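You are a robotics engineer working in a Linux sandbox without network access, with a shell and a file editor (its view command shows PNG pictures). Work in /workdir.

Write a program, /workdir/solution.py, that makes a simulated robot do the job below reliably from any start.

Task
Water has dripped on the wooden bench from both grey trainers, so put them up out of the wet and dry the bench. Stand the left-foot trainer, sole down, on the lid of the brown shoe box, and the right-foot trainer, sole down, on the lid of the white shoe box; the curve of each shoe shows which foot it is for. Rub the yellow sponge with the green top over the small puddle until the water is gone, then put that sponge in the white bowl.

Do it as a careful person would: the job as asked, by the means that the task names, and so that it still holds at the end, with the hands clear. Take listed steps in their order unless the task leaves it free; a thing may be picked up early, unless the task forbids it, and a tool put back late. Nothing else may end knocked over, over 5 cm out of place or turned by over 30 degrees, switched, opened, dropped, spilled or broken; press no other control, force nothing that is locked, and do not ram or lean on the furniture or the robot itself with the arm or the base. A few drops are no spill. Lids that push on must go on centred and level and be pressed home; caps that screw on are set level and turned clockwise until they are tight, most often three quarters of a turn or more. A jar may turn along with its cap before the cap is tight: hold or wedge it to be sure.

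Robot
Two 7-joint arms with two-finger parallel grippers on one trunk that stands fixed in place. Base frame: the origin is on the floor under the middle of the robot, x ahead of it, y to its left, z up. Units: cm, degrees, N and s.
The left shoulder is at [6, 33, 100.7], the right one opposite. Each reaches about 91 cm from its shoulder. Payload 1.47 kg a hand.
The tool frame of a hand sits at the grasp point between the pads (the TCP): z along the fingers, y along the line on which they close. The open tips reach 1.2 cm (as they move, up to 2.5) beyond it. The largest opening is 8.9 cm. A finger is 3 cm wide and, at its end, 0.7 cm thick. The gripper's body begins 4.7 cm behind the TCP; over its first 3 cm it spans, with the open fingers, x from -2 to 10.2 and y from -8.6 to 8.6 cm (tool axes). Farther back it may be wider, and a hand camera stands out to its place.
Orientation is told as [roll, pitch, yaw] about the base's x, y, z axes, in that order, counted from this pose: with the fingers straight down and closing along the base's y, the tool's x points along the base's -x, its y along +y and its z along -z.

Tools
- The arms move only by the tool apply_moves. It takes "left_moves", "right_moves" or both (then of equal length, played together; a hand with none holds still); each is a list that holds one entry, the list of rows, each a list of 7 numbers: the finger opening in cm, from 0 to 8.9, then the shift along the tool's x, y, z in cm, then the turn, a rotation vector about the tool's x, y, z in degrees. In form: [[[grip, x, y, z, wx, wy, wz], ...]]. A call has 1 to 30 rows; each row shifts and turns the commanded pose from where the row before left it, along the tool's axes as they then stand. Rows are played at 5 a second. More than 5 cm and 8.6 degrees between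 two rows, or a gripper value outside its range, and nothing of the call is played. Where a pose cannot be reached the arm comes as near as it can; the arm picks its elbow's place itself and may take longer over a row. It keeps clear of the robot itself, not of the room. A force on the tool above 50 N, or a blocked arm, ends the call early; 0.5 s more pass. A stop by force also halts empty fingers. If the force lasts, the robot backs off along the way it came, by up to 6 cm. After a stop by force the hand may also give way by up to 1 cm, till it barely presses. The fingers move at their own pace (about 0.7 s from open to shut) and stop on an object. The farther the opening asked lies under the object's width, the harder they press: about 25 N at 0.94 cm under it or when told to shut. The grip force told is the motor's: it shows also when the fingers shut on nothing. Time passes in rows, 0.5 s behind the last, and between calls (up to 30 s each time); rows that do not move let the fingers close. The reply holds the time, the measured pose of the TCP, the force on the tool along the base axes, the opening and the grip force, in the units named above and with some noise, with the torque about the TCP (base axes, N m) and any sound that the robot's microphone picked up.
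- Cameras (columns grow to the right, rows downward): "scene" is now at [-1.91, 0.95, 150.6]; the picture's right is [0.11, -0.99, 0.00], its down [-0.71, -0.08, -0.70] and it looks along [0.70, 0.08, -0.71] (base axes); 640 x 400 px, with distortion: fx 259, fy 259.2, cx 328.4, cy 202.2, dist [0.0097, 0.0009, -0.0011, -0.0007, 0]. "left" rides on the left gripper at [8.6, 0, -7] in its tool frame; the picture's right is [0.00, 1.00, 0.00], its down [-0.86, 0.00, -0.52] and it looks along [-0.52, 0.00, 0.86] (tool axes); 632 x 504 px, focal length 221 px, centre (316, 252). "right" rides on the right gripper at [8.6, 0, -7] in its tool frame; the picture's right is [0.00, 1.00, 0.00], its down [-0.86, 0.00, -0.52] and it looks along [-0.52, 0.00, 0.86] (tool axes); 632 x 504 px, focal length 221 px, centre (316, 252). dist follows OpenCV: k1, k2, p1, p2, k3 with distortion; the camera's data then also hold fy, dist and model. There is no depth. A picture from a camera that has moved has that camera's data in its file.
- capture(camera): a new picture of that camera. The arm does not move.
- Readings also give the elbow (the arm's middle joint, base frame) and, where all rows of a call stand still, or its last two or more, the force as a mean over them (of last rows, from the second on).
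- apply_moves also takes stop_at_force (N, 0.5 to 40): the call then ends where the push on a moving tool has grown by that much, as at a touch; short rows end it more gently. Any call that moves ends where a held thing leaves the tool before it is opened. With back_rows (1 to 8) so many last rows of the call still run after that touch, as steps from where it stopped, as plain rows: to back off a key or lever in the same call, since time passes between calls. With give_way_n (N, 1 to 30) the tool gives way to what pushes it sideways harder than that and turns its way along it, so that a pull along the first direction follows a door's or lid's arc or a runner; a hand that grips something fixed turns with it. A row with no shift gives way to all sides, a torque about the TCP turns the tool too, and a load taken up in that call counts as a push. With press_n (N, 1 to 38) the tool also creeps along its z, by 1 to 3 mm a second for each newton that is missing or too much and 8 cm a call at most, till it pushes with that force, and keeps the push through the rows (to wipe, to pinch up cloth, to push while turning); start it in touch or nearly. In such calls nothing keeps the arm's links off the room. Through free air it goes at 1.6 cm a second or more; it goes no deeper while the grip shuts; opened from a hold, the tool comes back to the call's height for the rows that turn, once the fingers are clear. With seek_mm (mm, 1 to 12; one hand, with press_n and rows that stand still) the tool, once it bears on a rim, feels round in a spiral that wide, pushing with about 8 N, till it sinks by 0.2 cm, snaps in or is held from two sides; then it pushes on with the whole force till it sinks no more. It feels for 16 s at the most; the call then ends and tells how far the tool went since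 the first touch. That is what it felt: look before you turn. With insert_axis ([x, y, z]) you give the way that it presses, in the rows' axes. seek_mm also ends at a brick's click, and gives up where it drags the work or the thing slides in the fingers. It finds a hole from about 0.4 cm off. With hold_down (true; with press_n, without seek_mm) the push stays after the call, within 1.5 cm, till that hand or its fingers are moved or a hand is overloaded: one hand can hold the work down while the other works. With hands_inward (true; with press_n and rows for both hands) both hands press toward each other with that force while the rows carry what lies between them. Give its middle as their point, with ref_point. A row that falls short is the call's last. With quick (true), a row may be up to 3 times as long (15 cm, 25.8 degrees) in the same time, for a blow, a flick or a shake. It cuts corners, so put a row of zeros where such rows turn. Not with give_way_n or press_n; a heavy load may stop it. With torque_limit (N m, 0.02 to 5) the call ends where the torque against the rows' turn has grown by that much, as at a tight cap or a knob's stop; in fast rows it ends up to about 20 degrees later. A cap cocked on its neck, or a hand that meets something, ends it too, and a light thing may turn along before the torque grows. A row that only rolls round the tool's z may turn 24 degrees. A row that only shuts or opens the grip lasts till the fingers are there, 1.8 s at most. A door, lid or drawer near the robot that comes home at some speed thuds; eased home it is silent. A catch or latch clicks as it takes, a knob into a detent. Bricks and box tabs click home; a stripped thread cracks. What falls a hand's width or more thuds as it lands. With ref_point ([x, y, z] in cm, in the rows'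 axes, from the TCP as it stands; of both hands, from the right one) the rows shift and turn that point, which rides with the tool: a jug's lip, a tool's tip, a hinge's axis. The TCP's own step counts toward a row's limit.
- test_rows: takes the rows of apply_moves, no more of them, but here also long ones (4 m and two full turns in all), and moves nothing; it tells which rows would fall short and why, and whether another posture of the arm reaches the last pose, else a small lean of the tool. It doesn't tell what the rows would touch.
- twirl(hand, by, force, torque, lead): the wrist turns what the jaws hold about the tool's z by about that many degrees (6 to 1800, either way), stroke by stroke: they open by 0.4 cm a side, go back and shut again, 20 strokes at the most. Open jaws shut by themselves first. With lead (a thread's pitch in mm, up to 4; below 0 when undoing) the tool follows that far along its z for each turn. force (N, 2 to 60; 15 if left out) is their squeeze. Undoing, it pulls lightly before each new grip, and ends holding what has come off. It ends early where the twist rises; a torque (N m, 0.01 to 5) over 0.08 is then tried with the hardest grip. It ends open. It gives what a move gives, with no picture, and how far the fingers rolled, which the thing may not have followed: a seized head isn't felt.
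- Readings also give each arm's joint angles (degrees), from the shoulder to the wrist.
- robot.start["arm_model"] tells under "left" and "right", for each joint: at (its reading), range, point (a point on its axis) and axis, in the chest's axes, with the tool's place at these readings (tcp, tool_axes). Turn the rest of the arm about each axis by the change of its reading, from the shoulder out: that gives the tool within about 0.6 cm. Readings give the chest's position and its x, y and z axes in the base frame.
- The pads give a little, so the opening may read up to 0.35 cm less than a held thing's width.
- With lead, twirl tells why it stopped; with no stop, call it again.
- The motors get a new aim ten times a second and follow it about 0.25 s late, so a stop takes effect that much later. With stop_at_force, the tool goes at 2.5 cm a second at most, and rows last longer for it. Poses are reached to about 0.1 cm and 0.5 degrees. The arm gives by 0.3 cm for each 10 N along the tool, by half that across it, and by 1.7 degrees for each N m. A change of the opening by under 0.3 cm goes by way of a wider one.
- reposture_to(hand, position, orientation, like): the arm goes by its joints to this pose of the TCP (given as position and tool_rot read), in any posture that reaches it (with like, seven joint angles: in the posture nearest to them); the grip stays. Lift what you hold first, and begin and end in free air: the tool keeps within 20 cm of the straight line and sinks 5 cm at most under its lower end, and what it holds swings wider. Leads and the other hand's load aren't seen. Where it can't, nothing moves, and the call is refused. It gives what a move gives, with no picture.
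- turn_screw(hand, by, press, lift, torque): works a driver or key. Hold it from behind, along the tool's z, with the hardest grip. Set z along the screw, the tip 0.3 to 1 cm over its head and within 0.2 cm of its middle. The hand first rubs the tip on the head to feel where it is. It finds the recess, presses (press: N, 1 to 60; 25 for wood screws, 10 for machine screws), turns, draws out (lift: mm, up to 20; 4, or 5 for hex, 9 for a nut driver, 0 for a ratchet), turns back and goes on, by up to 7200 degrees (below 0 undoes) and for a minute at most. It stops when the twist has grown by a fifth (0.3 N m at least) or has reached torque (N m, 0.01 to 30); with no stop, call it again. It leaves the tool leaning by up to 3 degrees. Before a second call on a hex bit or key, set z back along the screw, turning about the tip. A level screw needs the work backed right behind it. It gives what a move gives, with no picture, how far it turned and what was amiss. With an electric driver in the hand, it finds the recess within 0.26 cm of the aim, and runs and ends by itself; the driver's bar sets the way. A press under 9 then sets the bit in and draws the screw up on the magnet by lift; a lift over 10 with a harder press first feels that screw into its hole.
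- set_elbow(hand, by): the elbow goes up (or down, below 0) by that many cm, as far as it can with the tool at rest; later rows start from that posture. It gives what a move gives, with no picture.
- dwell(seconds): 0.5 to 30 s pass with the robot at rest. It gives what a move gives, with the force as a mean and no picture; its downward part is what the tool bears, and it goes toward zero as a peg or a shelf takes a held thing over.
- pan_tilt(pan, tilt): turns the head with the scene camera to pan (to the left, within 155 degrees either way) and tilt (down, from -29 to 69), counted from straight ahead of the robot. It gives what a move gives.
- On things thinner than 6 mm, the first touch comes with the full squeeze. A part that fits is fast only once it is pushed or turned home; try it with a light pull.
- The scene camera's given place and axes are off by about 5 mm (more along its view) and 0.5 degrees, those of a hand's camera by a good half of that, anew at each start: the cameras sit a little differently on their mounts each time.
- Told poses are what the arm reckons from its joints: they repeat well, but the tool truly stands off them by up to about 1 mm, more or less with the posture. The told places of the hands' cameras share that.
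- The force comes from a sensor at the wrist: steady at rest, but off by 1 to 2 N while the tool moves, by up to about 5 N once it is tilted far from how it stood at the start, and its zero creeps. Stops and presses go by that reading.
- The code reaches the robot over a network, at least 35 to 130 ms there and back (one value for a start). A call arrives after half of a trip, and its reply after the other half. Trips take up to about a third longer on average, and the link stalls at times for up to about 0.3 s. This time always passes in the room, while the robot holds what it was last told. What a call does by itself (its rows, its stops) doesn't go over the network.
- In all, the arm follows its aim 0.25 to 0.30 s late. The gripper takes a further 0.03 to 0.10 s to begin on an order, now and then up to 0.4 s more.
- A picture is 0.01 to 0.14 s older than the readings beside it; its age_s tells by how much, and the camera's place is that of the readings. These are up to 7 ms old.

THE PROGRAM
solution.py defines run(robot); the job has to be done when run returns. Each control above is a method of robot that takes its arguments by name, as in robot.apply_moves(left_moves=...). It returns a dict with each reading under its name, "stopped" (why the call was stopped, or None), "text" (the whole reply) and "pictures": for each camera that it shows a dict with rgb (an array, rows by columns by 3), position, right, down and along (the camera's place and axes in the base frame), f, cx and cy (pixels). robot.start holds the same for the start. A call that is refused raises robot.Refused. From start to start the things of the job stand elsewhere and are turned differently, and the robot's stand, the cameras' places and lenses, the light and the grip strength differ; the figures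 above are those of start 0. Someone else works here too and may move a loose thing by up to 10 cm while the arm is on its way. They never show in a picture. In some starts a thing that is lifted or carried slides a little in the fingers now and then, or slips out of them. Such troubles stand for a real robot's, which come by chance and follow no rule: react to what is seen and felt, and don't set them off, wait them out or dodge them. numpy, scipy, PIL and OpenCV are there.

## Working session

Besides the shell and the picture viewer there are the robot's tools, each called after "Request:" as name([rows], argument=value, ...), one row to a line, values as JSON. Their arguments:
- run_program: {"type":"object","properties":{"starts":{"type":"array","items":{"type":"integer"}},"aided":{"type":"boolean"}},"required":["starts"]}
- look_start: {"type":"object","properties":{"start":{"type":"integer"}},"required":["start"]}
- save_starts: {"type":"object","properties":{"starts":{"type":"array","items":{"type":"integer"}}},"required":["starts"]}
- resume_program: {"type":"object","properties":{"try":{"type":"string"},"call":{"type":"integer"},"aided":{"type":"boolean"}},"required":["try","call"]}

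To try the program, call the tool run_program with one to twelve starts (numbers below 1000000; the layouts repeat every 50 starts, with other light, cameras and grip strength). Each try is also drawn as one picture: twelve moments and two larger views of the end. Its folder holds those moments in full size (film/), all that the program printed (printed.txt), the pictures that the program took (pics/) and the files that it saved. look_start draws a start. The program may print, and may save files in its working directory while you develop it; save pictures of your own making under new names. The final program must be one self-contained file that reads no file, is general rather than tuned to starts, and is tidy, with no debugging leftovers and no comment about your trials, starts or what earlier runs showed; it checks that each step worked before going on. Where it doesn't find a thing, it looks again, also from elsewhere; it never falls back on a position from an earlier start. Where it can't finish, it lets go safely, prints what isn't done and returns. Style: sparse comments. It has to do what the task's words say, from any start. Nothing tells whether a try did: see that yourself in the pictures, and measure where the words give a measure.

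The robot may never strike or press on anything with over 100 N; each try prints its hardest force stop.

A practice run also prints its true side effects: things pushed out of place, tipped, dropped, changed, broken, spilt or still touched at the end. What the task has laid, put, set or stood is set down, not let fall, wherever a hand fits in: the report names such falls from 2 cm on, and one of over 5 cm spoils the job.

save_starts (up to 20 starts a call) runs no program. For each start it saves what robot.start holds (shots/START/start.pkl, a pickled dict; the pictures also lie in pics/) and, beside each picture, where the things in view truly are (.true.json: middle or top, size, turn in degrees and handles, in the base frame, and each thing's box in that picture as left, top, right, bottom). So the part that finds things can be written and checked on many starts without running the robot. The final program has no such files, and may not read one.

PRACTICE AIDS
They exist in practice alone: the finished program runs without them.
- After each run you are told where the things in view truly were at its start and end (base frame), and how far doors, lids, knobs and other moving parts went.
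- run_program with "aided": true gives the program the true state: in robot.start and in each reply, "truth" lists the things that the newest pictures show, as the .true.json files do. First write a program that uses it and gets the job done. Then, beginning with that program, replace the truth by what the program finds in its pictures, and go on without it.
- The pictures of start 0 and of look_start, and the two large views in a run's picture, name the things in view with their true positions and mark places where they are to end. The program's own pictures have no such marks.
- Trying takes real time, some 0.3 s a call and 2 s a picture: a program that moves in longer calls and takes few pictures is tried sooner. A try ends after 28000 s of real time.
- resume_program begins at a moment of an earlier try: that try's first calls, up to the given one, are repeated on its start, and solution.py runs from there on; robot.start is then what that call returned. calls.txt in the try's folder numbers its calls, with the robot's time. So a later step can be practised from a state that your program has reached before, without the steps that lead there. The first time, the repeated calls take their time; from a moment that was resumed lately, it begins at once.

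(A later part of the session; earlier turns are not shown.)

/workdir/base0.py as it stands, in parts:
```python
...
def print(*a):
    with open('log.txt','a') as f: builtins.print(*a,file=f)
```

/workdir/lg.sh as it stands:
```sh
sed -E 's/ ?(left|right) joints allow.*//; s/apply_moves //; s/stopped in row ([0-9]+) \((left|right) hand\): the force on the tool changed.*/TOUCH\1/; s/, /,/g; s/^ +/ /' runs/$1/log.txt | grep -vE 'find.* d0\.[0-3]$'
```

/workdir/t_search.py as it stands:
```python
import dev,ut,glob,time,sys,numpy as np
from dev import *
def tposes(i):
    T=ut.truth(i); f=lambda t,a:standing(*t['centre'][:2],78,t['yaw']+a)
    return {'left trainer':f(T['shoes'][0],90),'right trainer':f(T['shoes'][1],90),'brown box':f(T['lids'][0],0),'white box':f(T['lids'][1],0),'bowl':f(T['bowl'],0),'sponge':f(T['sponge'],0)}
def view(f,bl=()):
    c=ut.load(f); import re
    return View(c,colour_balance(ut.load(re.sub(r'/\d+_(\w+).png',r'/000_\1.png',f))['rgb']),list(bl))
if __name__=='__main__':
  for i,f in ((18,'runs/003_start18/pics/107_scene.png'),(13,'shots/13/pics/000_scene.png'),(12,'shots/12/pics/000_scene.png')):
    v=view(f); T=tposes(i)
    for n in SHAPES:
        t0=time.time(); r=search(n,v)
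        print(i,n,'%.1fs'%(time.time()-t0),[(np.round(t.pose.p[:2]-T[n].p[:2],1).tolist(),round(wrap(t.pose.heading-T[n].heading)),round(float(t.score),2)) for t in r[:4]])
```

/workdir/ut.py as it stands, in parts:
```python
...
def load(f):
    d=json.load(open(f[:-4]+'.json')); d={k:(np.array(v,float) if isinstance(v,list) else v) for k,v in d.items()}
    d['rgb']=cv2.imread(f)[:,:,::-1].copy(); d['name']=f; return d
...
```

```bash
cd /workdir && cat src/e_job.py; ls src; cat src/*dev* | head -80
```

```text
# ---------------------------------------------------------------- the job

HOMES = {"left trainer": "brown box", "right trainer": "white box"}
LEVELS = {"left trainer": (BENCH, LID), "right trainer": (BENCH, LID), "sponge": (BENCH, LID)}
ROUNDS = 7


class Job:
    def __init__(self, robot):
        self.rig = Rig(robot)
        self.arms = self.rig.arms
        self.first_views = [self.rig.view(arm.name, robot.start["pictures"][arm.name])
                            for arm in self.arms]
        self.things = {}
        self.held = None
        self.refuge = None
        self.tried = []
        self.puddle = None
        self.dry = False

    def others(self, *names):
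        return [thing for name, thing in self.things.items() if name not in names]

    # Looking

    def find(self, name, view, anywhere=False):
        """Place a thing by a view, and tell whether it shows there."""
        bowl = self.things.get("bowl")
        if name == "sponge" and bowl and holds_sponge(bowl, view):
            self.things[name] = Thing(SHAPES[name][0], bowl.pose + 1.6 * Z)
            return True
        known, others = None if anywhere else self.things[name], self.others(name)
        found = []
        if known:
            thing = fit(known, [view], others)
            if thing.seen > 0.3 and plausible(name, thing, view, others, expected=True):
                found.append(replace(thing, score=thing.score + 0.04))
        if not found or found[0].score < 0.8 or name == "sponge":
            found += [thing for level in LEVELS.get(name, [BENCH])
                      for thing in search(name, view, others, level, known and known.pose.p)
                      if thing.seen > (0.5 if known else 0.75) and thing.score > 0.5
                      and plausible(name, thing, view, others)]
        usual = known.shape if known else SHAPES[name][0]
        best = max(found, key=lambda thing: thing.score + 0.1 * (thing.shape is usual), default=None)
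        if best and best.score > 0.5:
            self.things[name] = best
        return best is not None and best.score > 0.5

    def follow(self, name, *looks):
        """Find a thing again by the first look that shows it, and tell whether it has stayed."""
        before = self.things[name].pose
        if not any(self.find(name, look()) for look in looks):
            raise Trouble(f"the {name} is out of sight")
        now = self.things[name].pose
        swing = wrap(now.heading - before.heading, 360 if name in HOMES else 180)
        if name not in HOMES:
            self.things[name] = replace(self.things[name],
                                        pose=standing(*now.p, before.heading + swing))
        return np.linalg.norm(now.p - before.p) < 1.8 and (name == "bowl" or abs(swing) < 8)

    def viewpoints(self):
        for pan in (0, 30, -30):
            yield self.rig.overview(pan)
        for arm in self.arms:
            for y in (45, 12):
                arm.move(hand_pose((42, y * arm.side, 122), 0, 35))
                yield arm.look()
            self.rig.park()

    def survey(self):
        """Look over the bench until all that the next step needs has been seen."""
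        self.rig.park()
        missing = list(SHAPES)
        for view in self.viewpoints():
            missing = [name for name in missing
                       if not (name in self.things and self.find(name, view))
                       and not self.find(name, view, anywhere=True)]
            needed = self.pending()[0][1] if self.pending() else ()
            lacking = [name for name in missing if name in needed]
            if self.first_views and all(name in self.things for name in HOMES):
                self.sort_out()
            if "puddle" in needed and self.puddle is None:
                self.puddle = find_puddle(view, self.others())
                lacking += ["puddle"] * (self.puddle is None)
            if not lacking:
                return self.rig.park()
        raise Trouble(f"the {lacking[0]} is not to be seen")

    def sort_out(self):
        """With the hands' first pictures, tell the feet apart and true up the head camera."""
        views, self.first_views = self.first_views, None
        left, right = (sum(leftness(self.things[name], view, self.others(name)) for view in views)
                       for name in HOMES)
        if right > left:
            self.swap_trainers()
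        shifts = []
        for (name, thing), view in product(self.things.items(), views):
            closer = fit(thing, [view], self.others(name))
            if min(closer.score, closer.seen) > 0.7:
                shifts.append(closer.pose.p - thing.pose.p)
        if len(shifts) > 2:
            self.rig.head_offset = np.median(shifts, axis=0)
            self.things = {name: replace(thing, pose=thing.pose + self.rig.head_offset)
                           for name, thing in self.things.items()}

    def swap_trainers(self):
        trainers = [self.things.pop(name, None) for name in HOMES]
        for name, trainer in zip(HOMES, trainers[::-1]):
            if trainer:
                self.things[name] = replace(trainer, shape=SHAPES[name][0])

    def at_home(self, name):
        trainer, box = self.things.get(name), self.things.get(HOMES[name])
        if not (trainer and box):
            return False
        offset = box.pose.local(trainer.pose.p) - BOX_SIZE[2] * Z
        across = abs(wrap(trainer.pose.heading - box.pose.heading, 180))
        return all(abs(offset) < (5, 5, 1.5)) and across < 35 and trainer.pose.tilt < 10

    def sponge_in_bowl(self):
        sponge, bowl = self.things.get("sponge"), self.things.get("bowl")
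        return bool(sponge and bowl) and np.linalg.norm(sponge.middle - bowl.middle) < 5.5

    def pending(self):
        """What is left to do, in order: (description, the things it needs, action)."""
        steps = [(f"the {name} is not on the {box}", (name, box), partial(self.put_up, name))
                 for name, box in HOMES.items() if not self.at_home(name)]
        if not self.dry:
            steps.append(("the puddle is not wiped up", ("sponge", "puddle"), self.use_sponge))
        if not self.sponge_in_bowl():
            steps.append(("the sponge is not in the bowl", ("sponge", "bowl"), self.use_sponge))
        return steps

    # Taking and leaving

    def travel(self, arm, goal):
        low = [pose for pose in (arm.pose, goal) if pose.p[2] < TRAVEL_HEIGHT - 1]
        arm.move(*map(arm.raised, low), goal)

    def choose(self, name, grips, places):
        """The arm and the grip, in the thing's frame, that best serve to take it and to leave it."""
        thing, options = self.things[name], []
        for cost, arm, hand in sorted(grips, key=lambda grip: grip[0]):
            cost += sum(hand.near(earlier, 2, 8) for earlier in self.tried)
            if all(cost < option[0] for option in options):
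                load = replace(thing, pose=hand.inverse() @ thing.pose)
                onward = min((place[0] for place in places(arm, load)), default=30)
                options.append((cost + onward, arm, thing.pose.inverse() @ hand))
        return cheapest(options, f"no hand gets at the {name}")[1:]

    def pick(self, arm, name, grip, way_in, opening):
        """Close in on a thing, see that it is still there, and take it."""
        arm.move(self.things[name].pose @ (grip - way_in), pace=3)
        if not self.follow(name, arm.look):
            raise Trouble(f"the {name} has moved")
        hand = self.things[name].pose @ grip
        self.tried.append(hand)
        if arm.feel(hand, 4) and not arm.pose.near(hand, 1.2, 5):
            raise Trouble(f"the fingers meet something at the {name}")
        arm.take(self.things[name], opening)
        del self.things[name]
        self.held, self.refuge = name, hand

    def release(self, arm):
        self.things[self.held] = replace(arm.load, pose=self.settled(arm.pose @ arm.load.pose))
        arm.let_go(COLLAR_OPENING if self.held in HOMES else arm.load.shape.size[1] + SPONGE_SLACK / 2)

    @staticmethod
    def settled(pose):
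        return standing(*pose.p[:2], LID if pose.p[2] > LID - 3 else BENCH, pose.heading)

    def free_hands(self):
        """Set down on the bench what a hand still holds."""
        for arm in self.arms:
            if arm.load:
                self.travel(arm, self.refuge + 4 * Z)
                arm.feel(self.refuge - Z, 4)
                self.release(arm)

    # The trainers

    def put_up(self, name):
        box = HOMES[name]
        arm, grip = self.choose(name, collar_grips(self.arms, self.things[name], self.others(name)),
                                lambda arm, load: lid_places(arm, load, self.things[box]))
        self.travel(arm, self.things[name].pose @ grip + HOVER)
        view = arm.look()
        self.follow(name, lambda: view)
        trainer = self.things[name]
        if leftness(trainer, view, self.others(name)) * trainer.shape.outer < -0.03:
            self.swap_trainers()
            raise Trouble("this trainer is for the other foot")
        arm.opening = COLLAR_OPENING
        self.pick(arm, name, grip, COLLAR_DEPTH * grip.R[:, 2], 0)

        arm.move(arm.pose + (LID + 6 - trainer.pose.p[2]) * Z, pace=2.5)
        self.check_hold(arm, arm.look())
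        place = self.lid_place(arm, box)
        sag = shortfall(arm.pose.world(arm.load.points())[:, 2].min(), LID + 4)
        arm.move(*[arm.pose + sag * Z] * int(sag > 0), place + [-17, 0, 7], pace=3.5)
        view = arm.look()
        self.check_hold(arm, view)
        self.find(box, view)
        for _ in range(3):
            place = self.lid_place(arm, box)
            arm.move(place + 3.5 * Z, pace=3)
            if self.follow(box, self.rig.overview, arm.look):
                break
        else:
            raise Trouble(f"the {box} keeps moving")
        if not arm.feel(place - 2 * Z, 4) or not arm.pose.near(place, 2.5, 5):
            raise Trouble(f"the {name} does not come to rest on the lid")
        self.release(arm)
        out = arm.leaned(arm.pose - COLLAR_DEPTH * arm.pose.R[:, 2])
        arm.move(out, out + [-9, 0, 7], pace=2)
        self.follow(name, arm.look, self.rig.overview)

    def lid_place(self, arm, box):
        return cheapest(lid_places(arm, arm.load, self.things[box]),
                        f"the {box} is out of the {arm.name} arm's reach")[1]

    def check_hold(self, arm, view):
        """See how the load hangs in the fingers now."""
        hand = arm.pose
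        load = replace(arm.load, pose=hand @ arm.load.pose)
        load = fit(load, [view.with_blockers(arm.finger_pieces())], freedom=PINCHED)
        if load.score > 0.55:
            arm.load = replace(load, pose=hand.inverse() @ load.pose)
        return load

    # The sponge

    def use_sponge(self):
        arm = self.take_sponge()
        if not self.dry:
            self.wipe(arm)
            if all(place[0] > 3.5 for place in self.bowl_places(arm, arm.load)):
                return self.free_hands()  # In the open it can be gripped to reach farther.
        self.put_in_bowl(arm)

    def bowl_places(self, arm, load):
        if "bowl" not in self.things:
            return []
        return bowl_places(arm, load, self.things["bowl"], self.others("bowl", "sponge"))

    def take_sponge(self):
        grips = list(sponge_grips(self.arms, self.things["sponge"], self.others("sponge")))
        if not grips:
            self.draw_out_sponge()
            grips = sponge_grips(self.arms, self.things["sponge"], self.others("sponge"))
        arm, grip = self.choose("sponge", grips, self.bowl_places)
        self.rig.park(but=arm)
        shape = self.things["sponge"].shape
        arm.opening = shape.size[1] + SPONGE_SLACK
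        self.travel(arm, self.things["sponge"].pose @ grip + HOVER)
        self.follow("sponge", arm.look)
        sponge = self.things["sponge"]
        if (sponge.shape is not shape
                or arm.room(sponge.pose @ grip, arm.opening, self.others("sponge")) < 0.3):
            raise Trouble("the sponge does not lie as it seemed")
        self.pick(arm, "sponge", grip, -4.5 * Z, shape.size[1] * SPONGE_SQUEEZE)
        return arm

    def draw_out_sponge(self):
        sponge = self.things["sponge"]
        _, arm, hand, shift = cheapest(drags(self.arms, sponge, self.others("sponge")),
                                       "no hand gets at the sponge")
        self.travel(arm, hand + HOVER)
        if not self.follow("sponge", arm.look):
            raise Trouble("the sponge has moved")
        hand += self.things["sponge"].pose.p - sponge.pose.p
        arm.opening = DRAG_OPENING
        arm.move(hand + 2.5 * Z, pace=2.5)
        before = self.things["sponge"].pose.p
        self.find("sponge", arm.look())
        if np.linalg.norm(self.things["sponge"].pose.p - before) > 1.8:
            raise Trouble("the sponge has moved")
        if not arm.feel(hand - 1.5 * Z, 3):
            raise Trouble("the fingers do not feel the sponge")
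        arm.move(arm.pose + shift, pace=0.8)
        arm.move(arm.pose + 4 * Z, pace=2)
        arm.opening = WIDE_OPEN
        arm.move(arm.pose + 9 * Z, pace=2)
        self.follow("sponge", arm.look, self.rig.overview)

    def wipe(self, arm):
        middle = self.puddle.mean(axis=0)
        hand = cheapest(bench_places(arm, arm.load, middle, self.others()),
                        "the puddle is out of reach")[1]
        self.refuge = hand
        lookout = cheapest(lookouts(arm, hand, self.others()), "there is no room at the puddle")[1]
        self.travel(arm, lookout)
        water = self.water_left(arm)
        water = water if len(water) > len(self.puddle) / 2 else self.puddle
        for force in (5, 6, 7, 8):
            shifts = strokes(hand, water)
            arm.move(hand + shifts[0] + 3 * Z)
            if not arm.feel(hand + shifts[0] - Z, 3):
                raise Trouble("the sponge does not bear on the bench")
            start = arm.pose - shifts[0]
            arm.move(*(start + shift for shift in shifts[1:]), pace=2, press_n=force,
                     insert_axis=(-Z @ start.R).tolist())
            arm.move(arm.pose + 3 * Z, lookout, pace=3.5)
            water = self.water_left(arm)
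            if len(water) == 0:
                self.dry = True
                return
        raise Trouble("water is left on the bench")

    def water_left(self, arm):
        """The points about the puddle that one camera sees wet and the other does not see dry."""
        films = np.array([wetness(view, self.others()) for view in (arm.look(), self.rig.overview())])
        distance = cKDTree(self.puddle).query(BENCH_GRID, distance_upper_bound=5)[0]
        if np.isnan(films).all(axis=0)[distance < 0.1].mean() > 0.1:
            raise Trouble("the puddle's place is hidden")
        wet = (films > 0.8 * WET).any(axis=0) & (distance < 5)
        for film in films:
            wet &= ndimage.binary_dilation(~(film < 0.5 * WET), iterations=3)
        return BENCH_GRID[ndimage.binary_opening(wet, np.ones((2, 2)))]

    def put_in_bowl(self, arm):
        def plan():
            return cheapest(self.bowl_places(arm, arm.load), "the sponge needs another grip")[1:]

        hand, depth = plan()
        self.travel(arm, hand + turn(Z, hand.heading) @ [-20, 0, TRAVEL_HEIGHT - hand.p[2]])
        arm.raise_elbow()
        self.follow("bowl", arm.look, self.rig.overview)
        for _ in range(3):
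            hand, depth = plan()
            arm.move(over_rim(hand, depth), pace=3)
            if self.follow("bowl", arm.look, self.rig.overview):
                break
        else:
            raise Trouble("the bowl keeps moving")
        if arm.feel(hand - 0.4 * Z, 2.5) and not arm.pose.near(hand, 2, 5):
            raise Trouble("the sponge meets something over the bowl")
        self.release(arm)
        out = over_rim(hand, depth)
        arm.move(out, arm.raised(out), pace=2.5)
        self.follow("sponge", arm.look, self.rig.overview)


def run(robot):
    job = Job(robot)
    for rounds_left in range(ROUNDS, -1, -1):
        try:
            job.free_hands()
            job.survey()
            steps = job.pending()
            if not steps:
                print("Both trainers are up, the bench is dry and the sponge is in the bowl.")
                return
            if rounds_left:
                steps[0][2]()
        except Trouble as trouble:
            print(f"Setback: {trouble}.")
    print("Not done: " + "; ".join(step[0] for step in job.pending()) + ".")
a_geom.py
b_see.py
c_arm.py
d_plan.py
e_job.pycat: 'src/*dev*': No such file or directory
```

```bash
cd /workdir && cat devlog.py; cat dry.py; cat rp.py; cat t_pud.py; ls runs | tail -30
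```

```text
# ---- development logging
import pickle as _pk, traceback as _tb
_REC=[]; _TR={}
def _log(*a):
    with open('log.txt','a') as f: print(*a,file=f)
def _ps(P): return '(%.1f %.1f %.1f h%.0f t%.0f)'%(*P.p,P.heading,min(P.tilt,180-P.tilt))
_call=Rig.call
def _c(self,control,**k):
    try: r=_call(self,control,**k)
    except Trouble as t: _log('REFUSED',t); raise
    _REC.append((control,k,{a:b for a,b in r.items() if a!='pictures'}))
    s='#%d %.1fs %s'%(len(_REC),self.readings['time_s'],k.get('camera',control))
    for a in self.arms:
        if a.name+'_moves' in k: s+=' %s n%d %s F%s o%s/%s'%(a.name,len(k[a.name+'_moves'][0]),_ps(a.pose),r[a.name+'_ft_force'],r[a.name+'_opening'],r[a.name+'_finger_force'])
    extra=[l[:90] for l in r.get('text','').split('\n') if l and not l.startswith(('time_s','left_','right_','chest','head','stopped'))]
    _log(s,(r.get('stopped') or '')[:90],*(extra if control!='capture' else []))
    for t in r.get('truth',[]):
        if t['name'] in('trainer','sponge','serving bowl','box lid'):
            key=(t['name'],t['centre'][1]>0 if t['name'] in('trainer','box lid') else 0)
            if key not in _TR or np.linalg.norm(np.subtract(t['centre'],_TR[key]))>0.4: _TR[key]=t['centre']; _log('      TRUE',t['name'],t['centre'],t.get('yaw'))
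    return r
Rig.call=_c
_find=Job.find
def _f(self,name,view,anywhere=False):
    old=self.things.get(name); ok=_find(self,name,view,anywhere); t=self.things.get(name)
    _log('    find',name,'ANY' if anywhere else '',(_ps(t.pose)+' s%.2f v%.2f'%(t.score,t.seen)+(' d%.1f'%np.linalg.norm(t.pose.p-old.pose.p) if old else '')+(' SIDE' if t.shape.size[2]==6.6 else '')) if ok else 'MISS'); return ok
Job.find=_f
_ch=Job.check_hold
def _h(self,arm,view):
    old=arm.pose@arm.load.pose; t=_ch(self,arm,view); _log('    hold',_ps(old),'->',_ps(t.pose),'s%.2f v%.2f'%(t.score,t.seen)); return t
Job.check_hold=_h
_wl=Job.water_left
def _w(self,*a):
    w=_wl(self,*a); _log('    water',len(w),w.mean(0).round(1) if len(w) else '','of',len(self.puddle),self.puddle.mean(0).round(1)); return w
Job.water_left=_w
_ti=Trouble.__init__
def _t(self,*a): _ti(self,*a); _log('TROUBLE',*a)
Trouble.__init__=_t
_run=run
def run(robot):
    try: _run(robot)
    except Exception: _log(_tb.format_exc()); print(_tb.format_exc()[-400:])
    _pk.dump(({a:b for a,b in robot.start.items() if a!='pictures'},_REC),open('rec.pkl','wb'))
import pickle,sys,numpy as np,dev,io,contextlib,collections
from dev import *
from t_search import tposes
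class Bot:
    class Refused(Exception): pass
    def __init__(s,i,seed):
        s.start=pickle.load(open(f'shots/{i}/start.pkl','rb')); s.r={k:v for k,v in s.start.items() if k!='pictures'}; rng=np.random.default_rng(seed*100+i)
        s.T={n:Thing(SHAPES[n][0],p) for n,p in tposes(i).items()}; b=s.T['brown box'].pose.p; s.b=b; s.notes=[]; s.what=''
        s.decor=[Thing(Block((13,13,22),('x',)),standing(b[0]+27,b[1]+29,78)),Thing(Block((8,10,27),('x',)),standing(b[0]+28,b[1]+10,78)),Thing(Block((10,300,200),('x',)),standing(b[0]+44,0,0))]
        while seed:
            n=rng.choice(list(s.T)); t=s.T[n]; d=turn(Z,rng.uniform(0,360))@X*rng.uniform(3,10); t=replace(t,pose=(t.pose+d)@standing(0,0,0,rng.uniform(-1,1)*(180 if n=='sponge' else 40 if n in HOMES else 15)))
            O=[o for m,o in s.T.items() if m!=n]
            if clearance(t.points(),O+s.decor)>.5 and min(clearance(o.points(),[t]) for o in O)>.5 and t.pose.p[0]<(90 if n=='bowl' else 85) and t.pose.p[0]>b[0]-38: s.T[n]=t; s.what='%s %s h%.0f'%(n,t.pose.p[:2].round(),t.pose.heading); break
    def pan_tilt(s,**k): return {}
    def set_elbow(s,**k): return {}
    def apply_moves(s,**k):
        job=s.job; stop=None; fn=[f.name for f in __import__('traceback').extract_stack() if 'dev.py' in f.filename]; where='/'.join(f for f in fn[1:] if f not in('call','play','move'))
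        for a in job.arms:
            P=a.pose; sp=rm=lg=99; O=[t for n,t in s.T.items() if not(a.load and n==job.held)]+s.decor
            for r in k.get(a.name+'_moves',[[]])[0]:
                assert np.linalg.norm(r[1:4])<=5 and np.linalg.norm(r[4:])<=8.6,r
                P=P@Pose(np.array(r[1:4]),Rotation.from_rotvec(r[4:],degrees=True).as_matrix()); sp=min(sp,a.spare(P))
                rm=min(rm,a.room(P,r[0],[t for t in O if not(np.linalg.norm(t.middle-P.p)<(14.5 if isinstance(t.shape,Trainer) else 7) and t.shape.size!=BOX_SIZE)]))
                if a.load:
                    q=P.world(a.load.points()); floor=LID if min(s.T[b].gap(q.mean(0)[None]*[1,1,0])[0] for b in HOMES.values())<0 else BENCH
                    if 'stop_at_force' in k:
                        if q[:,2].min()<floor: stop='as much as was asked'; break
                    else: lg=min(lg,clearance(q,O))
                elif 'stop_at_force' in k and 'draw_out' in where and P.p[2]<83.8: stop='as much as was asked'; break
                s.r[a.name+'_opening']=max(r[0],1.2); s.r[a.name+'_finger_force']=5.
            if 'draw_out' in where and max(P.p[2],a.pose.p[2])<84.5: s.T['sponge']=replace(s.T['sponge'],pose=s.T['sponge'].pose+(P.p-a.pose.p)*[1,1,0])
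            if sp<0 or rm<1 or lg<1.5: s.notes.append('%s %s spare %.1f room %.1f load %.1f -> %s h%.0f'%(a.name[0],where,sp,rm,lg,P.p.round(),P.heading))
            s.r[a.name+'_position']=P.p; s.r[a.name+'_tool_rot']=Rotation.from_matrix(P.R@np.diag([-1.,1,-1])).as_euler('xyz',degrees=True)
        return dict(s.r,stopped=stop)
def find(j,n,v,anywhere=False): j.things[n]=j.rig.robot.T[n]; return True
Job.find=find; Rig.view=Rig.look=lambda *a:None; Job.sort_out=lambda j:None; dev.leftness=lambda *a:0; Job.check_hold=lambda *a:None; dev.colour_balance=lambda a:0
dev.find_puddle=lambda v,t:plane(B.b[0]-27+np.arange(-4,4,.5),B.b[1]-27+np.arange(-4,4,.5),78.).reshape(-1,3); Job.water_left=lambda *a:np.zeros((0,3))
rel=Job.release
def release(j,a): rel(j,a); j.rig.robot.T[j.held]=j.things[j.held]
Job.release=release; ini=Job.__init__
def init(j,r): r.job=j; ini(j,r)
Job.__init__=init
for seed in eval(sys.argv[1]):
    for i in (eval(sys.argv[2]) if len(sys.argv)>2 else range(20)):
        B=Bot(i,seed); out=io.StringIO()
        with contextlib.redirect_stdout(out): run(B)
        L=[f'{l} x{c}' for l,c in collections.Counter(out.getvalue().split('\n')[:-1]+B.notes).items() if not l.startswith('Both')]
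        if L: print(seed,i,B.what,'\n   '+'\n   '.join(L))
import pickle,glob,os,sys,types,numpy as np,cv2,ut,io,contextlib,re
import dev
def _plain(t): return (getattr(t.shape,'outer',0),tuple(t.shape.size),t.shape.outlines[0][1][0],t.pose.p.copy(),t.pose.R.copy())
def _thing(n,d):
    if d[0]: sh=dev.TRAINERS['left' if d[0]>0 else 'right']
    else: sh=min(dev.SHAPES[n or 'sponge'],key=lambda s:np.abs(np.subtract(s.size,d[1])).sum())
    return dev.Thing(sh,dev.Pose(d[3],d[4]))
class Bot:
    class Refused(Exception): pass
    def __init__(s,run):
        st,s.rec=pickle.load(open(f'runs/{run}/rec.pkl','rb')); s.i=0; s.k=0
        s.files=[f for f in sorted(glob.glob(f'runs/{run}/pics/*.png')) if '/000_' not in f]
        s.start=dict(st,pictures={c:ut.load(f'runs/{run}/pics/000_{c}.png') for c in('scene','left','right')})
    def __getattr__(s,n):
        def f(**k):
            c,k0,r=s.rec[s.i]; s.i+=1; assert c==n and k0.get('camera')==k.get('camera'),(c,n)
            if n=='capture': r=dict(r,pictures={k['camera']:ut.load(s.files[s.k])}); s.k+=1
            return r
        return f
def states(run):
    p=f'runs/{run}/states.pkl'; q=f'v/st_{run}.pkl'
    for f in(p,q):
        if os.path.exists(f): return pickle.load(open(f,'rb'))
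    m=types.ModuleType('m'); sys.modules['m']=m; exec(open(f'runs/{run}/solution.py').read().split('# ---- development')[0],m.__dict__)
    bot=Bot(run); S=[]; look=m.Rig.look
    def lk(self,cam): v=look(self,cam); v.tag=(bot.i,bot.k-1,cam); return v
    m.Rig.look=lk
    def snap(job,kind,name,view,anyw=False): S.append(dict(kind=kind,name=name,any=anyw,tag=view.tag,readings={a:b for a,b in job.rig.readings.items() if a not in('pictures','arm_model')},things={n:_plain(t) for n,t in job.things.items()},loads=[a.load and _plain(a.load) for a in job.arms],offset=job.rig.head_offset.copy(),puddle=job.puddle))
    f0,h0=m.Job.find,m.Job.check_hold
    m.Job.find=lambda j,n,v,anywhere=False:(snap(j,'find',n,v,anywhere),f0(j,n,v,anywhere))[1]
    m.Job.check_hold=lambda j,a,v:(snap(j,'hold',a.name,v),h0(j,a,v))[1]
    try:
        with contextlib.redirect_stdout(io.StringIO()): m.run(bot)
    except Exception as e: print(run,'replay ended',bot.i,len(bot.rec),repr(e)[:80])
    pickle.dump(S,open(q,'wb')); return S
_J={}
def setup(run,s):
    if run not in _J: _J.clear(); b=Bot(run); _J[run]=b,dev.Job(b)
    b,job=_J[run]; job.rig.readings.update(s['readings']); job.rig.head_offset=s['offset']; job.puddle=s['puddle']
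    job.things={n:_thing(n,d) for n,d in s['things'].items()}
    for a,l in zip(job.arms,s['loads']): a.load=l and _thing(None,l)
    pic=ut.load(b.files[s['tag'][1]]); return job,job.rig.view(s['tag'][2],pic),pic['rgb'][...,::-1].copy()
def draw(im,v,t,col):
    for pieces,_ in t.shape.outlines: cv2.drawContours(im,cv2.findContours(v.mask([t.pose.world(p) for p in pieces]),0,1)[0],-1,col,1)
def tile(o,cols,w=480,f='v/a.png'):
    o=[cv2.resize(i,(w,int(w*.78)),interpolation=cv2.INTER_AREA) for i in o]; o+=[o[0]*0]*(-len(o)%cols)
    cv2.imwrite(f,np.vstack([np.hstack(o[i:i+cols]) for i in range(0,len(o),cols)]))
def show(run,call,name=None,maps=()):
    s=[s for s in states(run) if s['tag'][0]==call and name in(None,s['name'])][-1]
    job,v,im=setup(run,s); cv2.drawContours(im,cv2.findContours(v.hidden,1,1)[0],-1,(255,120,0),1)
    if s['kind']=='hold': t=job.check_hold(job.arms[s['name']=='right'],v); ok=True
    else:
        ok=job.find(s['name'],v,s['any']); t=job.things.get(s['name'])
        if t and not ok: t=dev.fit(t,[v],job.others(s['name']))
    if t: draw(im,v,t,(0,255,0) if ok else (0,0,255))
    cv2.putText(im,'%s #%d %s %.2f %.2f'%(run[9:],call,s['name'],t.score if t else 0,t.seen if t else 0),(4,22),0,.7,(0,255,255),2)
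    return [im]+[cv2.cvtColor((255*np.clip(v.maps[m],0,1)).astype(np.uint8),cv2.COLOR_GRAY2BGR) for m in maps]
from rp import *
from dev import *
rows=[]
for run in sorted(os.path.basename(f) for f in glob.glob(sys.argv[1])):
    S=states(run); seen=set(); b=[s for s in S if 'brown box' in s['things']][0]['things']['brown box'][3]; true=b+[-27,-27,0]
    for s in S[::-1]:
        if s['tag'] in seen or s['tag'][2]!='scene' or any(s['loads']) or s['tag'][0]>43 or len(s['things'])<5: continue
        seen.add(s['tag']); job,v,im=setup(run,s); wet=wetness(v,job.others()); ch=colour_channels(im[...,::-1])-job.rig.balance['scene']
        warmth,red,light=(v.read(ch[...,k].copy(),BENCH_GRID) for k in range(3)); labels,n=ndimage.label(ndimage.binary_opening(wet>WET,iterations=2)); hit=False
        for p in (labels==l for l in range(1,n+1)):
            d=ndimage.distance_transform_cdt(~p); sh=(d>2)&(d<8)&np.isfinite(wet); c=BENCH_GRID[p].mean(0); ok=np.linalg.norm(c-true)<4; hit|=ok
            if ok or 40<p.sum()<700 and sh.sum()>60 and np.mean(warmth[sh]>.25)>.9: rows.append((ok,p.sum(),np.median(wet[p]),np.percentile(warmth[p],70),np.median(red[p]),np.median(light[sh])-np.percentile(light[p],20),np.mean(warmth[sh]>.25),*(c-true)[:2]))
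        if not hit: print('no puddle',run,s['tag'])
R=np.array(rows); np.set_printoptions(suppress=True,precision=2,linewidth=150); print('n wet warm red shade shore dx dy'); print(np.percentile(R[R[:,0]>0,1:],[0,5,50,95,100],axis=0))
F=R[R[:,0]==0,1:]; key=np.round(F[:,-2:]/12)
for k in np.unique(key,axis=0): f=F[(key==k).all(1)]; print(len(f),f.min(0),f.max(0)[:6])
012_start50
012_start51
012_start54
012_start56
012_start60
012_start69
013_start119
013_start52
013_start53
013_start55
013_start57
013_start58
013_start59
013_start61
013_start62
013_start63
013_start64
013_start65
014_start102
014_start103
014_start106
014_start108
014_start110
014_start111
014_start112
014_start114
014_start115
014_start116
014_start117
014_start118
```

```bash
cd /workdir && ls runs/014_start117 runs/014_start117/pics | head -40; sh lg.sh 014_start117 | cut -c1-150 | head -70
```

```text
runs/014_start117:
calls.txt
film
film.png
log.txt
pics
printed.txt
rec.pkl
solution.py

runs/014_start117/pics:
000_left.json
000_left.png
000_right.json
000_right.png
000_scene.json
000_scene.png
005_scene.json
005_scene.png
008_left.json
008_left.png
010_left.json
010_left.png
015_left.json
015_left.png
018_left.json
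018_left.png
020_scene.json
020_scene.png
025_left.json
025_left.png
028_scene.json
028_scene.png
030_right.json
030_right.png
033_right.json
033_right.png
038_right.json
038_right.png
041_right.json
#1 6.9s left n30 (29.9 51.0 120.3 h46 t0) F[-0.3,-0.1,-0.2] o8.89/0.0 right n30 (29.7 -51.8 120.2 h-46 t0) F[0.1,0.3,-0.1] o8.89/0.1 
#2 8.3s left n4 (28.9 56.0 120.1 h75 t0) F[0.2,-0.3,-0.2] o8.89/0.0 right n4 (29.1 -56.0 120.0 h-75 t0) F[0.2,-0.1,0.7] o8.89/0.2 
#3 9.4s pan_tilt 
#4 9.4s scene 
 find brown box ANY (82.9 20.8 78.0 h93 t0) s0.77 v1.00
 find white box ANY (83.1 -33.6 78.0 h90 t0) s0.93 v1.00
 find bowl ANY (85.9 -6.3 78.0 h16 t0) s0.94 v1.00
 find sponge ANY (67.8 -1.2 78.0 h24 t0) s0.90 v1.00
 find left trainer ANY (49.4 -43.7 78.0 h-111 t0) s0.91 v1.00
 find right trainer ANY (57.8 24.9 78.0 h60 t0) s0.88 v1.00
#5 14.9s left n14 (50.5 21.5 99.5 h54 t32) F[-0.4,0.2,0.3] o8.89/0.1 
#6 14.9s left 
 find left trainer  (56.7 25.3 78.0 h62 t0) s0.89 v0.89 d0.5
#7 16.7s left n5 (49.4 17.3 91.0 h57 t31) F[-0.5,0.3,0.4] o4.99/0.1 
#8 16.7s left 
#9 20.8s left n17 (50.2 21.2 84.5 h57 t31) F[-0.3,0.3,0.7] o4.99/0.0 
#10 22.0s left n1 (50.1 21.2 84.5 h57 t32) F[-0.7,1.5,0.6] o1.25/22.1 
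#11 24.4s left n9 (50.0 21.2 102.6 h57 t32) F[-0.8,0.7,-2.6] o1.25/22.1 
#12 24.4s left 
 hold (56.6 25.2 96.0 h62 t0) -> (56.9 25.4 96.3 h60 t1) s0.54 v0.49
#13 28.8s left n18 (66.3 28.6 104.5 h-82 t34) F[-0.3,0.2,-2.6] o1.25/22.4 
#14 28.8s left 
 hold (65.3 21.3 97.6 h-73 t7) -> (64.7 21.9 97.8 h-72 t9) s0.71 v0.49
 find brown box  (81.4 20.7 78.0 h89 t0) s0.86 v0.50 d1.1
#15 30.9s left n7 (83.2 26.8 101.2 h-79 t28) F[-0.1,-0.3,-2.0] o1.25/22.4 
#16 30.9s scene 
 find brown box  (82.6 21.2 78.0 h92 t0) s0.86 v0.56 d1.4
#17 33.8s left n12 (83.2 26.7 97.3 h-79 t28) F[0.3,-0.6,-2.2] o1.21/22.5 TOUCH11
#18 35.0s left n1 (83.1 26.7 97.5 h-79 t28) F[-0.3,-0.3,0.2] o5.03/0.1 
#19 38.0s left n12 (71.4 28.9 110.9 h-79 t28) F[-0.5,-0.3,-0.3] o5.03/0.0 
#20 38.0s left 
 find left trainer  (81.6 19.1 90.0 h-74 t0) s0.74 v0.93 d1.5
#21 43.8s left n25 (29.0 56.0 120.1 h75 t0) F[-0.2,0.4,0.1] o8.89/0.0 
#22 43.8s scene 
 find left trainer  (82.0 19.9 90.0 h-75 t0) s0.85 v1.00 d0.8
#23 47.6s right n12 (47.4 -35.7 99.5 h-106 t32) F[0.0,0.2,0.1] o8.89/0.0 
#24 47.6s right 
#25 49.4s right n5 (49.7 -32.8 91.0 h-105 t32) F[0.4,-0.2,0.1] o4.99/0.2 
#26 49.4s right 
#27 53.8s right n17 (47.2 -36.1 84.5 h-105 t31) F[0.2,-0.3,0.3] o4.99/0.1 
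#28 55.0s right n1 (47.2 -36.1 84.5 h-105 t31) F[0.4,0.9,0.0] o1.25/22.4 
#29 57.4s right n9 (47.1 -36.2 102.5 h-104 t31) F[0.0,-0.2,-2.7] o1.25/22.4 
#30 57.4s right 
 hold (48.5 -43.7 95.9 h-110 t0) -> (48.3 -43.5 96.8 h-108 t1) s0.61 v0.48
#31 62.7s right n23 (65.9 -40.2 103.4 h76 t35) F[-0.3,0.2,-2.8] o1.25/22.9 
#32 62.7s right 
 hold (65.8 -33.0 97.5 h68 t6) -> (65.7 -32.6 97.2 h67 t7) s0.69 v0.47
#33 65.0s right n7 (83.0 -40.4 101.2 h86 t35) F[-0.3,0.1,-3.2] o1.21/22.6 
#34 65.0s scene 
#35 68.0s right n12 (83.1 -40.3 97.1 h86 t35) F[0.3,-0.6,-1.1] o1.21/22.8 TOUCH11
#36 69.2s right n1 (83.0 -40.3 97.1 h87 t36) F[0.2,-0.2,-0.3] o4.91/0.1 
#37 72.2s right n12 (70.8 -43.0 110.2 h86 t35) F[0.0,-0.4,-3.1] o4.95/0.3 
#38 72.2s right 
 find right trainer  MISS
#39 72.2s scene 
 find right trainer  MISS
TROUBLE the right trainer is out of sight
#40 78.4s right n26 (28.9 -56.1 120.1 h-75 t0) F[0.2,-0.4,-0.1] o8.89/0.0 
#41 78.4s scene 
 find right trainer  MISS
 find right trainer ANY MISS
#42 84.6s right n21 (66.2 -1.1 96.6 h23 t33) F[0.0,-0.2,0.2] o8.15/0.1 
#43 84.6s right 
 find sponge  (66.7 -1.3 78.0 h27 t0) s1.01 v1.00 d0.7
#44 86.8s right n5 (65.6 -1.8 86.1 h28 t33) F[0.0,-0.1,-0.2] o8.15/0.1 
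#45 86.8s right 
#46 90.1s right n11 (65.7 -1.9 81.6 h28 t33) F[-0.1,-0.2,-0.1] o8.15/0.1 
#47 91.8s right n1 (65.7 -1.8 81.7 h28 t33) F[0.3,0.0,0.4] o5.93/0.9 
TROUBLE the fingers shut on nothing
#48 98.0s right n27 (28.9 -55.9 120.2 h-75 t0) F[0.3,-0.2,0.0] o8.89/0.0 
```

```bash
cd /workdir && python3 - <<'E'
import pickle,glob,collections
c=collections.Counter()
for f in sorted(glob.glob('runs/01[234]*/rec.pkl')):
    st,rec=pickle.load(open(f,'rb'))
    for i,(ctl,k,r) in enumerate(rec):
        t=r.get('text','')
        for l in t.split('\n'):
            if any(w in l for w in ('pop','snap','thud')):
                side='left' if 'left_moves' in k else 'right'
                print(f[5:-8],i+1,len(k.get(side+'_moves',[[]])[0]),[a for a in k if 'moves' not in a],r[side+'_position'],r[side+'_opening'],l[:120])
E
```

```text
012_start50 43 1 [] [75.4, -28.96, 96.4] 4.96 heard: pop
012_start50 44 12 [] [65.73, -32.55, 109.88] 4.96 heard: snap
012_start60 18 1 [] [65.87, 38.5, 96.86] 5.04 heard: pop
012_start60 19 12 [] [55.54, 41.57, 110.46] 5.04 heard: snap
012_start69 36 1 [] [63.88, -36.07, 96.7] 4.97 heard: pop
012_start69 37 12 [] [55.99, -39.34, 110.33] 4.97 heard: snap
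013_start119 18 1 [] [71.37, 32.29, 97.74] 4.97 heard: pop
013_start119 19 12 [] [61.07, 35.33, 111.46] 4.97 heard: snap
013_start52 18 1 [] [75.5, 32.86, 97.24] 4.96 heard: pop
013_start52 19 12 [] [65.15, 36.22, 110.8] 4.96 heard: snap
013_start57 18 1 [] [82.94, 30.7, 97.63] 5.01 heard: pop
013_start57 19 12 [] [70.98, 33.07, 110.93] 5.01 heard: snap
013_start57 36 1 [] [74.62, -33.3, 96.5] 4.96 heard: pop
013_start57 37 12 [] [64.9, -37.04, 110.03] 4.96 heard: snap
013_start58 18 1 [] [57.87, 35.74, 97.33] 5.05 heard: pop
013_start58 19 12 [] [49.84, 38.88, 111.09] 5.05 heard: snap
013_start61 20 1 [] [79.45, 31.99, 97.59] 4.99 heard: pop
013_start61 21 12 [] [68.57, 34.64, 111.39] 4.99 heard: snap
013_start64 18 1 [] [75.46, 29.25, 97.68] 4.97 heard: pop
013_start64 19 12 [] [65.71, 32.18, 111.53] 4.97 heard: snap
013_start64 36 1 [] [75.53, -32.67, 96.87] 4.99 heard: pop
013_start64 37 12 [] [65.75, -36.64, 110.12] 4.99 heard: snap
013_start65 31 30 [] [53.69, -33.35, 103.84] 0.88 heard: pop
013_start65 38 13 ['stop_at_force'] [72.35, -12.72, 98.71] 0.88 heard: snap
014_start103 36 1 [] [71.9, -37.72, 96.79] 4.96 heard: pop
014_start103 37 12 [] [62.7, -41.48, 110.19] 4.96 heard: snap
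014_start106 36 1 [] [65.95, -29.98, 96.89] 4.96 heard: pop
014_start106 37 12 [] [55.7, -33.41, 110.38] 4.96 heard: snap
014_start108 18 1 [] [57.75, 35.72, 97.39] 4.96 heard: pop
014_start108 19 12 [] [49.63, 38.86, 111.09] 5.0 heard: snap
014_start110 18 1 [] [65.52, 38.52, 96.94] 4.99 heard: pop
014_start110 19 12 [] [55.14, 41.66, 110.62] 4.99 heard: snap
014_start112 18 1 [] [76.55, 25.5, 97.77] 4.95 heard: pop
014_start112 19 12 [] [66.49, 28.38, 111.59] 4.95 heard: snap
014_start115 18 1 [] [78.0, 31.31, 97.69] 4.97 heard: pop
014_start115 19 12 [] [67.57, 33.92, 111.47] 4.97 heard: snap
014_start116 18 1 [] [82.2, 37.14, 97.58] 5.04 heard: pop
014_start116 19 12 [] [70.37, 39.25, 111.11] 5.04 heard: snap
014_start117 18 1 [] [83.12, 26.68, 97.45] 5.03 heard: pop
014_start117 19 12 [] [71.36, 28.92, 110.91] 5.03 heard: snap
014_start117 40 26 [] [28.92, -56.06, 120.09] 8.89 heard: thud
014_start117 48 27 [] [28.91, -55.91, 120.17] 8.89 heard: thud
014_start118 36 1 [] [71.98, -33.68, 96.76] 4.96 heard: pop
014_start118 37 12 [] [62.79, -37.86, 109.96] 4.96 heard: snap
```

```bash
cd /workdir && ls runs | cut -d_ -f1 | uniq -c | tr '\n' ';'; grep -l -iE "lost its hold|left the tool" runs/*/log.txt runs/*/printed.txt runs/*/calls.txt 2>/dev/null; grep -h TROUBLE runs/*/log.txt | sort | uniq -c | sort -rn | cut -c1-140 | head -30
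```

```text
      1 002;      1 003;      1 004;      1 005;      3 006;      3 007;      2 008;      2 009;      4 010;      4 011;      6 012;     12 013;     12 014;runs/005_start10/printed.txt
     14 TROUBLE the puddle's place is hidden
     10 TROUBLE the sponge is out of sight
     10 TROUBLE no hand gets at the sponge
      7 TROUBLE the left arm falls short
      5 TROUBLE the fingers meet something at the sponge
      3 TROUBLE the fingers meet something at the right trainer
      2 TROUBLE the sponge does not lie as it seemed
      2 TROUBLE the right arm falls short
      2 TROUBLE the puddle is out of reach
      2 TROUBLE the fingers meet something at the left trainer
      2 TROUBLE the brown box is out of sight
      1 TROUBLE the right trainer is out of sight
      1 TROUBLE the fingers shut on nothing
```

```bash
cd /workdir && sh lg.sh 013_start65 | cut -c1-140 | sed -n '28,52p'; grep -h "hold (" runs/01[234]*/log.txt | awk '{print $(NF-2), $(NF-1)}' | sort | uniq -c | awk '{print $2,$3}' | tr '\n' ' ' | cut -c1-1800
```

```text
 hold (46.8 34.8 96.0 h71 t0) -> (47.3 35.1 97.2 h69 t2) s0.73 v0.46
#13 29.7s left n24 (62.8 33.4 102.9 h-84 t29) F[0.1,0.0,-2.7] o1.32/27.4 
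 TRUE trainer [60.6,25.8,102.3] -167.0
#14 29.7s left 
 hold (60.1 25.7 97.0 h-80 t1) -> (59.5 26.8 97.0 h-76 t3) s0.66 v0.49
 find brown box  (76.5 26.0 78.0 h90 t0) s1.01 v0.57 d0.6
#15 31.8s left n7 (78.9 32.2 99.6 h-83 t26) F[0.2,0.1,-2.8] o1.28/27.2 
 TRUE trainer [76.7,24.7,98.7] -166.0
#16 31.8s scene 
 find brown box  (77.6 25.9 78.0 h93 t0) s0.76 v0.55 d1.1
#17 34.0s left n12 (79.0 32.2 97.6 h-83 t26) F[-0.3,-0.6,-0.9] o1.28/27.2 TOUCH7
 TRUE trainer [76.7,24.7,96.7] -166.0
#18 35.2s left n1 (78.8 32.2 97.6 h-83 t26) F[0.1,-0.1,-0.1] o4.96/0.1 
 TRUE trainer [76.5,25.0,95.7] -172.0
#19 38.2s left n12 (68.1 35.0 111.3 h-83 t26) F[0.0,0.0,-0.2] o4.96/0.0 
#20 38.2s left 
 find left trainer  (76.0 25.0 90.0 h-81 t0) s0.78 v0.89 d1.0
#21 44.1s left n25 (29.0 56.0 120.0 h75 t0) F[0.8,-0.2,-0.2] o8.84/0.0 
#22 44.1s scene 
#23 48.0s right n12 (56.1 -44.6 100.6 h-125 t32) F[0.2,0.4,0.4] o8.88/0.1 
#24 48.0s right 
 find right trainer  (49.5 -49.0 78.0 h-118 t0) s0.88 v0.91 d0.5
#25 49.8s right n5 (56.8 -41.1 90.8 h-124 t31) F[0.6,0.1,0.1] o5.0/0.1 
#26 49.8s right 
#27 54.0s right n16 (56.1 -45.1 84.6 h-124 t31) F[0.2,0.3,0.2] o5.0/0.0 
t0) s0.55 t0) s0.58 t0) s0.60 t0) s0.63 t0) s0.64 t0) s0.66 t0) s0.67 t0) s0.69 t0) s0.73 t1) s0.54 t1) s0.56 t1) s0.57 t1) s0.58 t1) s0.59 t1) s0.60 t1) s0.61 t1) s0.64 t1) s0.65 t1) s0.66 t1) s0.67 t1) s0.68 t1) s0.69 t1) s0.70 t1) s0.71 t1) s0.72 t1) s0.74 t1) s0.77 t10) s0.71 t12) s0.69 t2) s0.49 t2) s0.58 t2) s0.60 t2) s0.61 t2) s0.62 t2) s0.63 t2) s0.64 t2) s0.65 t2) s0.66 t2) s0.67 t2) s0.68 t2) s0.69 t2) s0.73 t2) s0.75 t3) s0.52 t3) s0.53 t3) s0.54 t3) s0.55 t3) s0.57 t3) s0.58 t3) s0.60 t3) s0.61 t3) s0.64 t3) s0.65 t3) s0.66 t3) s0.67 t3) s0.68 t3) s0.75 t3) s0.76 t4) s0.52 t4) s0.59 t4) s0.60 t4) s0.61 t4) s0.69 t4) s0.71 t4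) s0.74 t4) s0.75 t4) s0.83 t5) s0.73 t5) s0.77 t5) s0.78 t5) s0.80 t5) s0.83 t6) s0.48 t6) s0.61 t6) s0.63 t6) s0.64 t6) s0.67 t6) s0.74 t6) s0.77 t7) s0.57 t7) s0.59 t7) s0.64 t7) s0.65 t7) s0.69 t7) s0.71 t7) s0.72 t7) s0.80 t8) s0.64 t8) s0.78 t8) s0.79 t9) s0.57 t9) s0.64 t9) s0.71 t9) s0.76 t9) s0.80 
```

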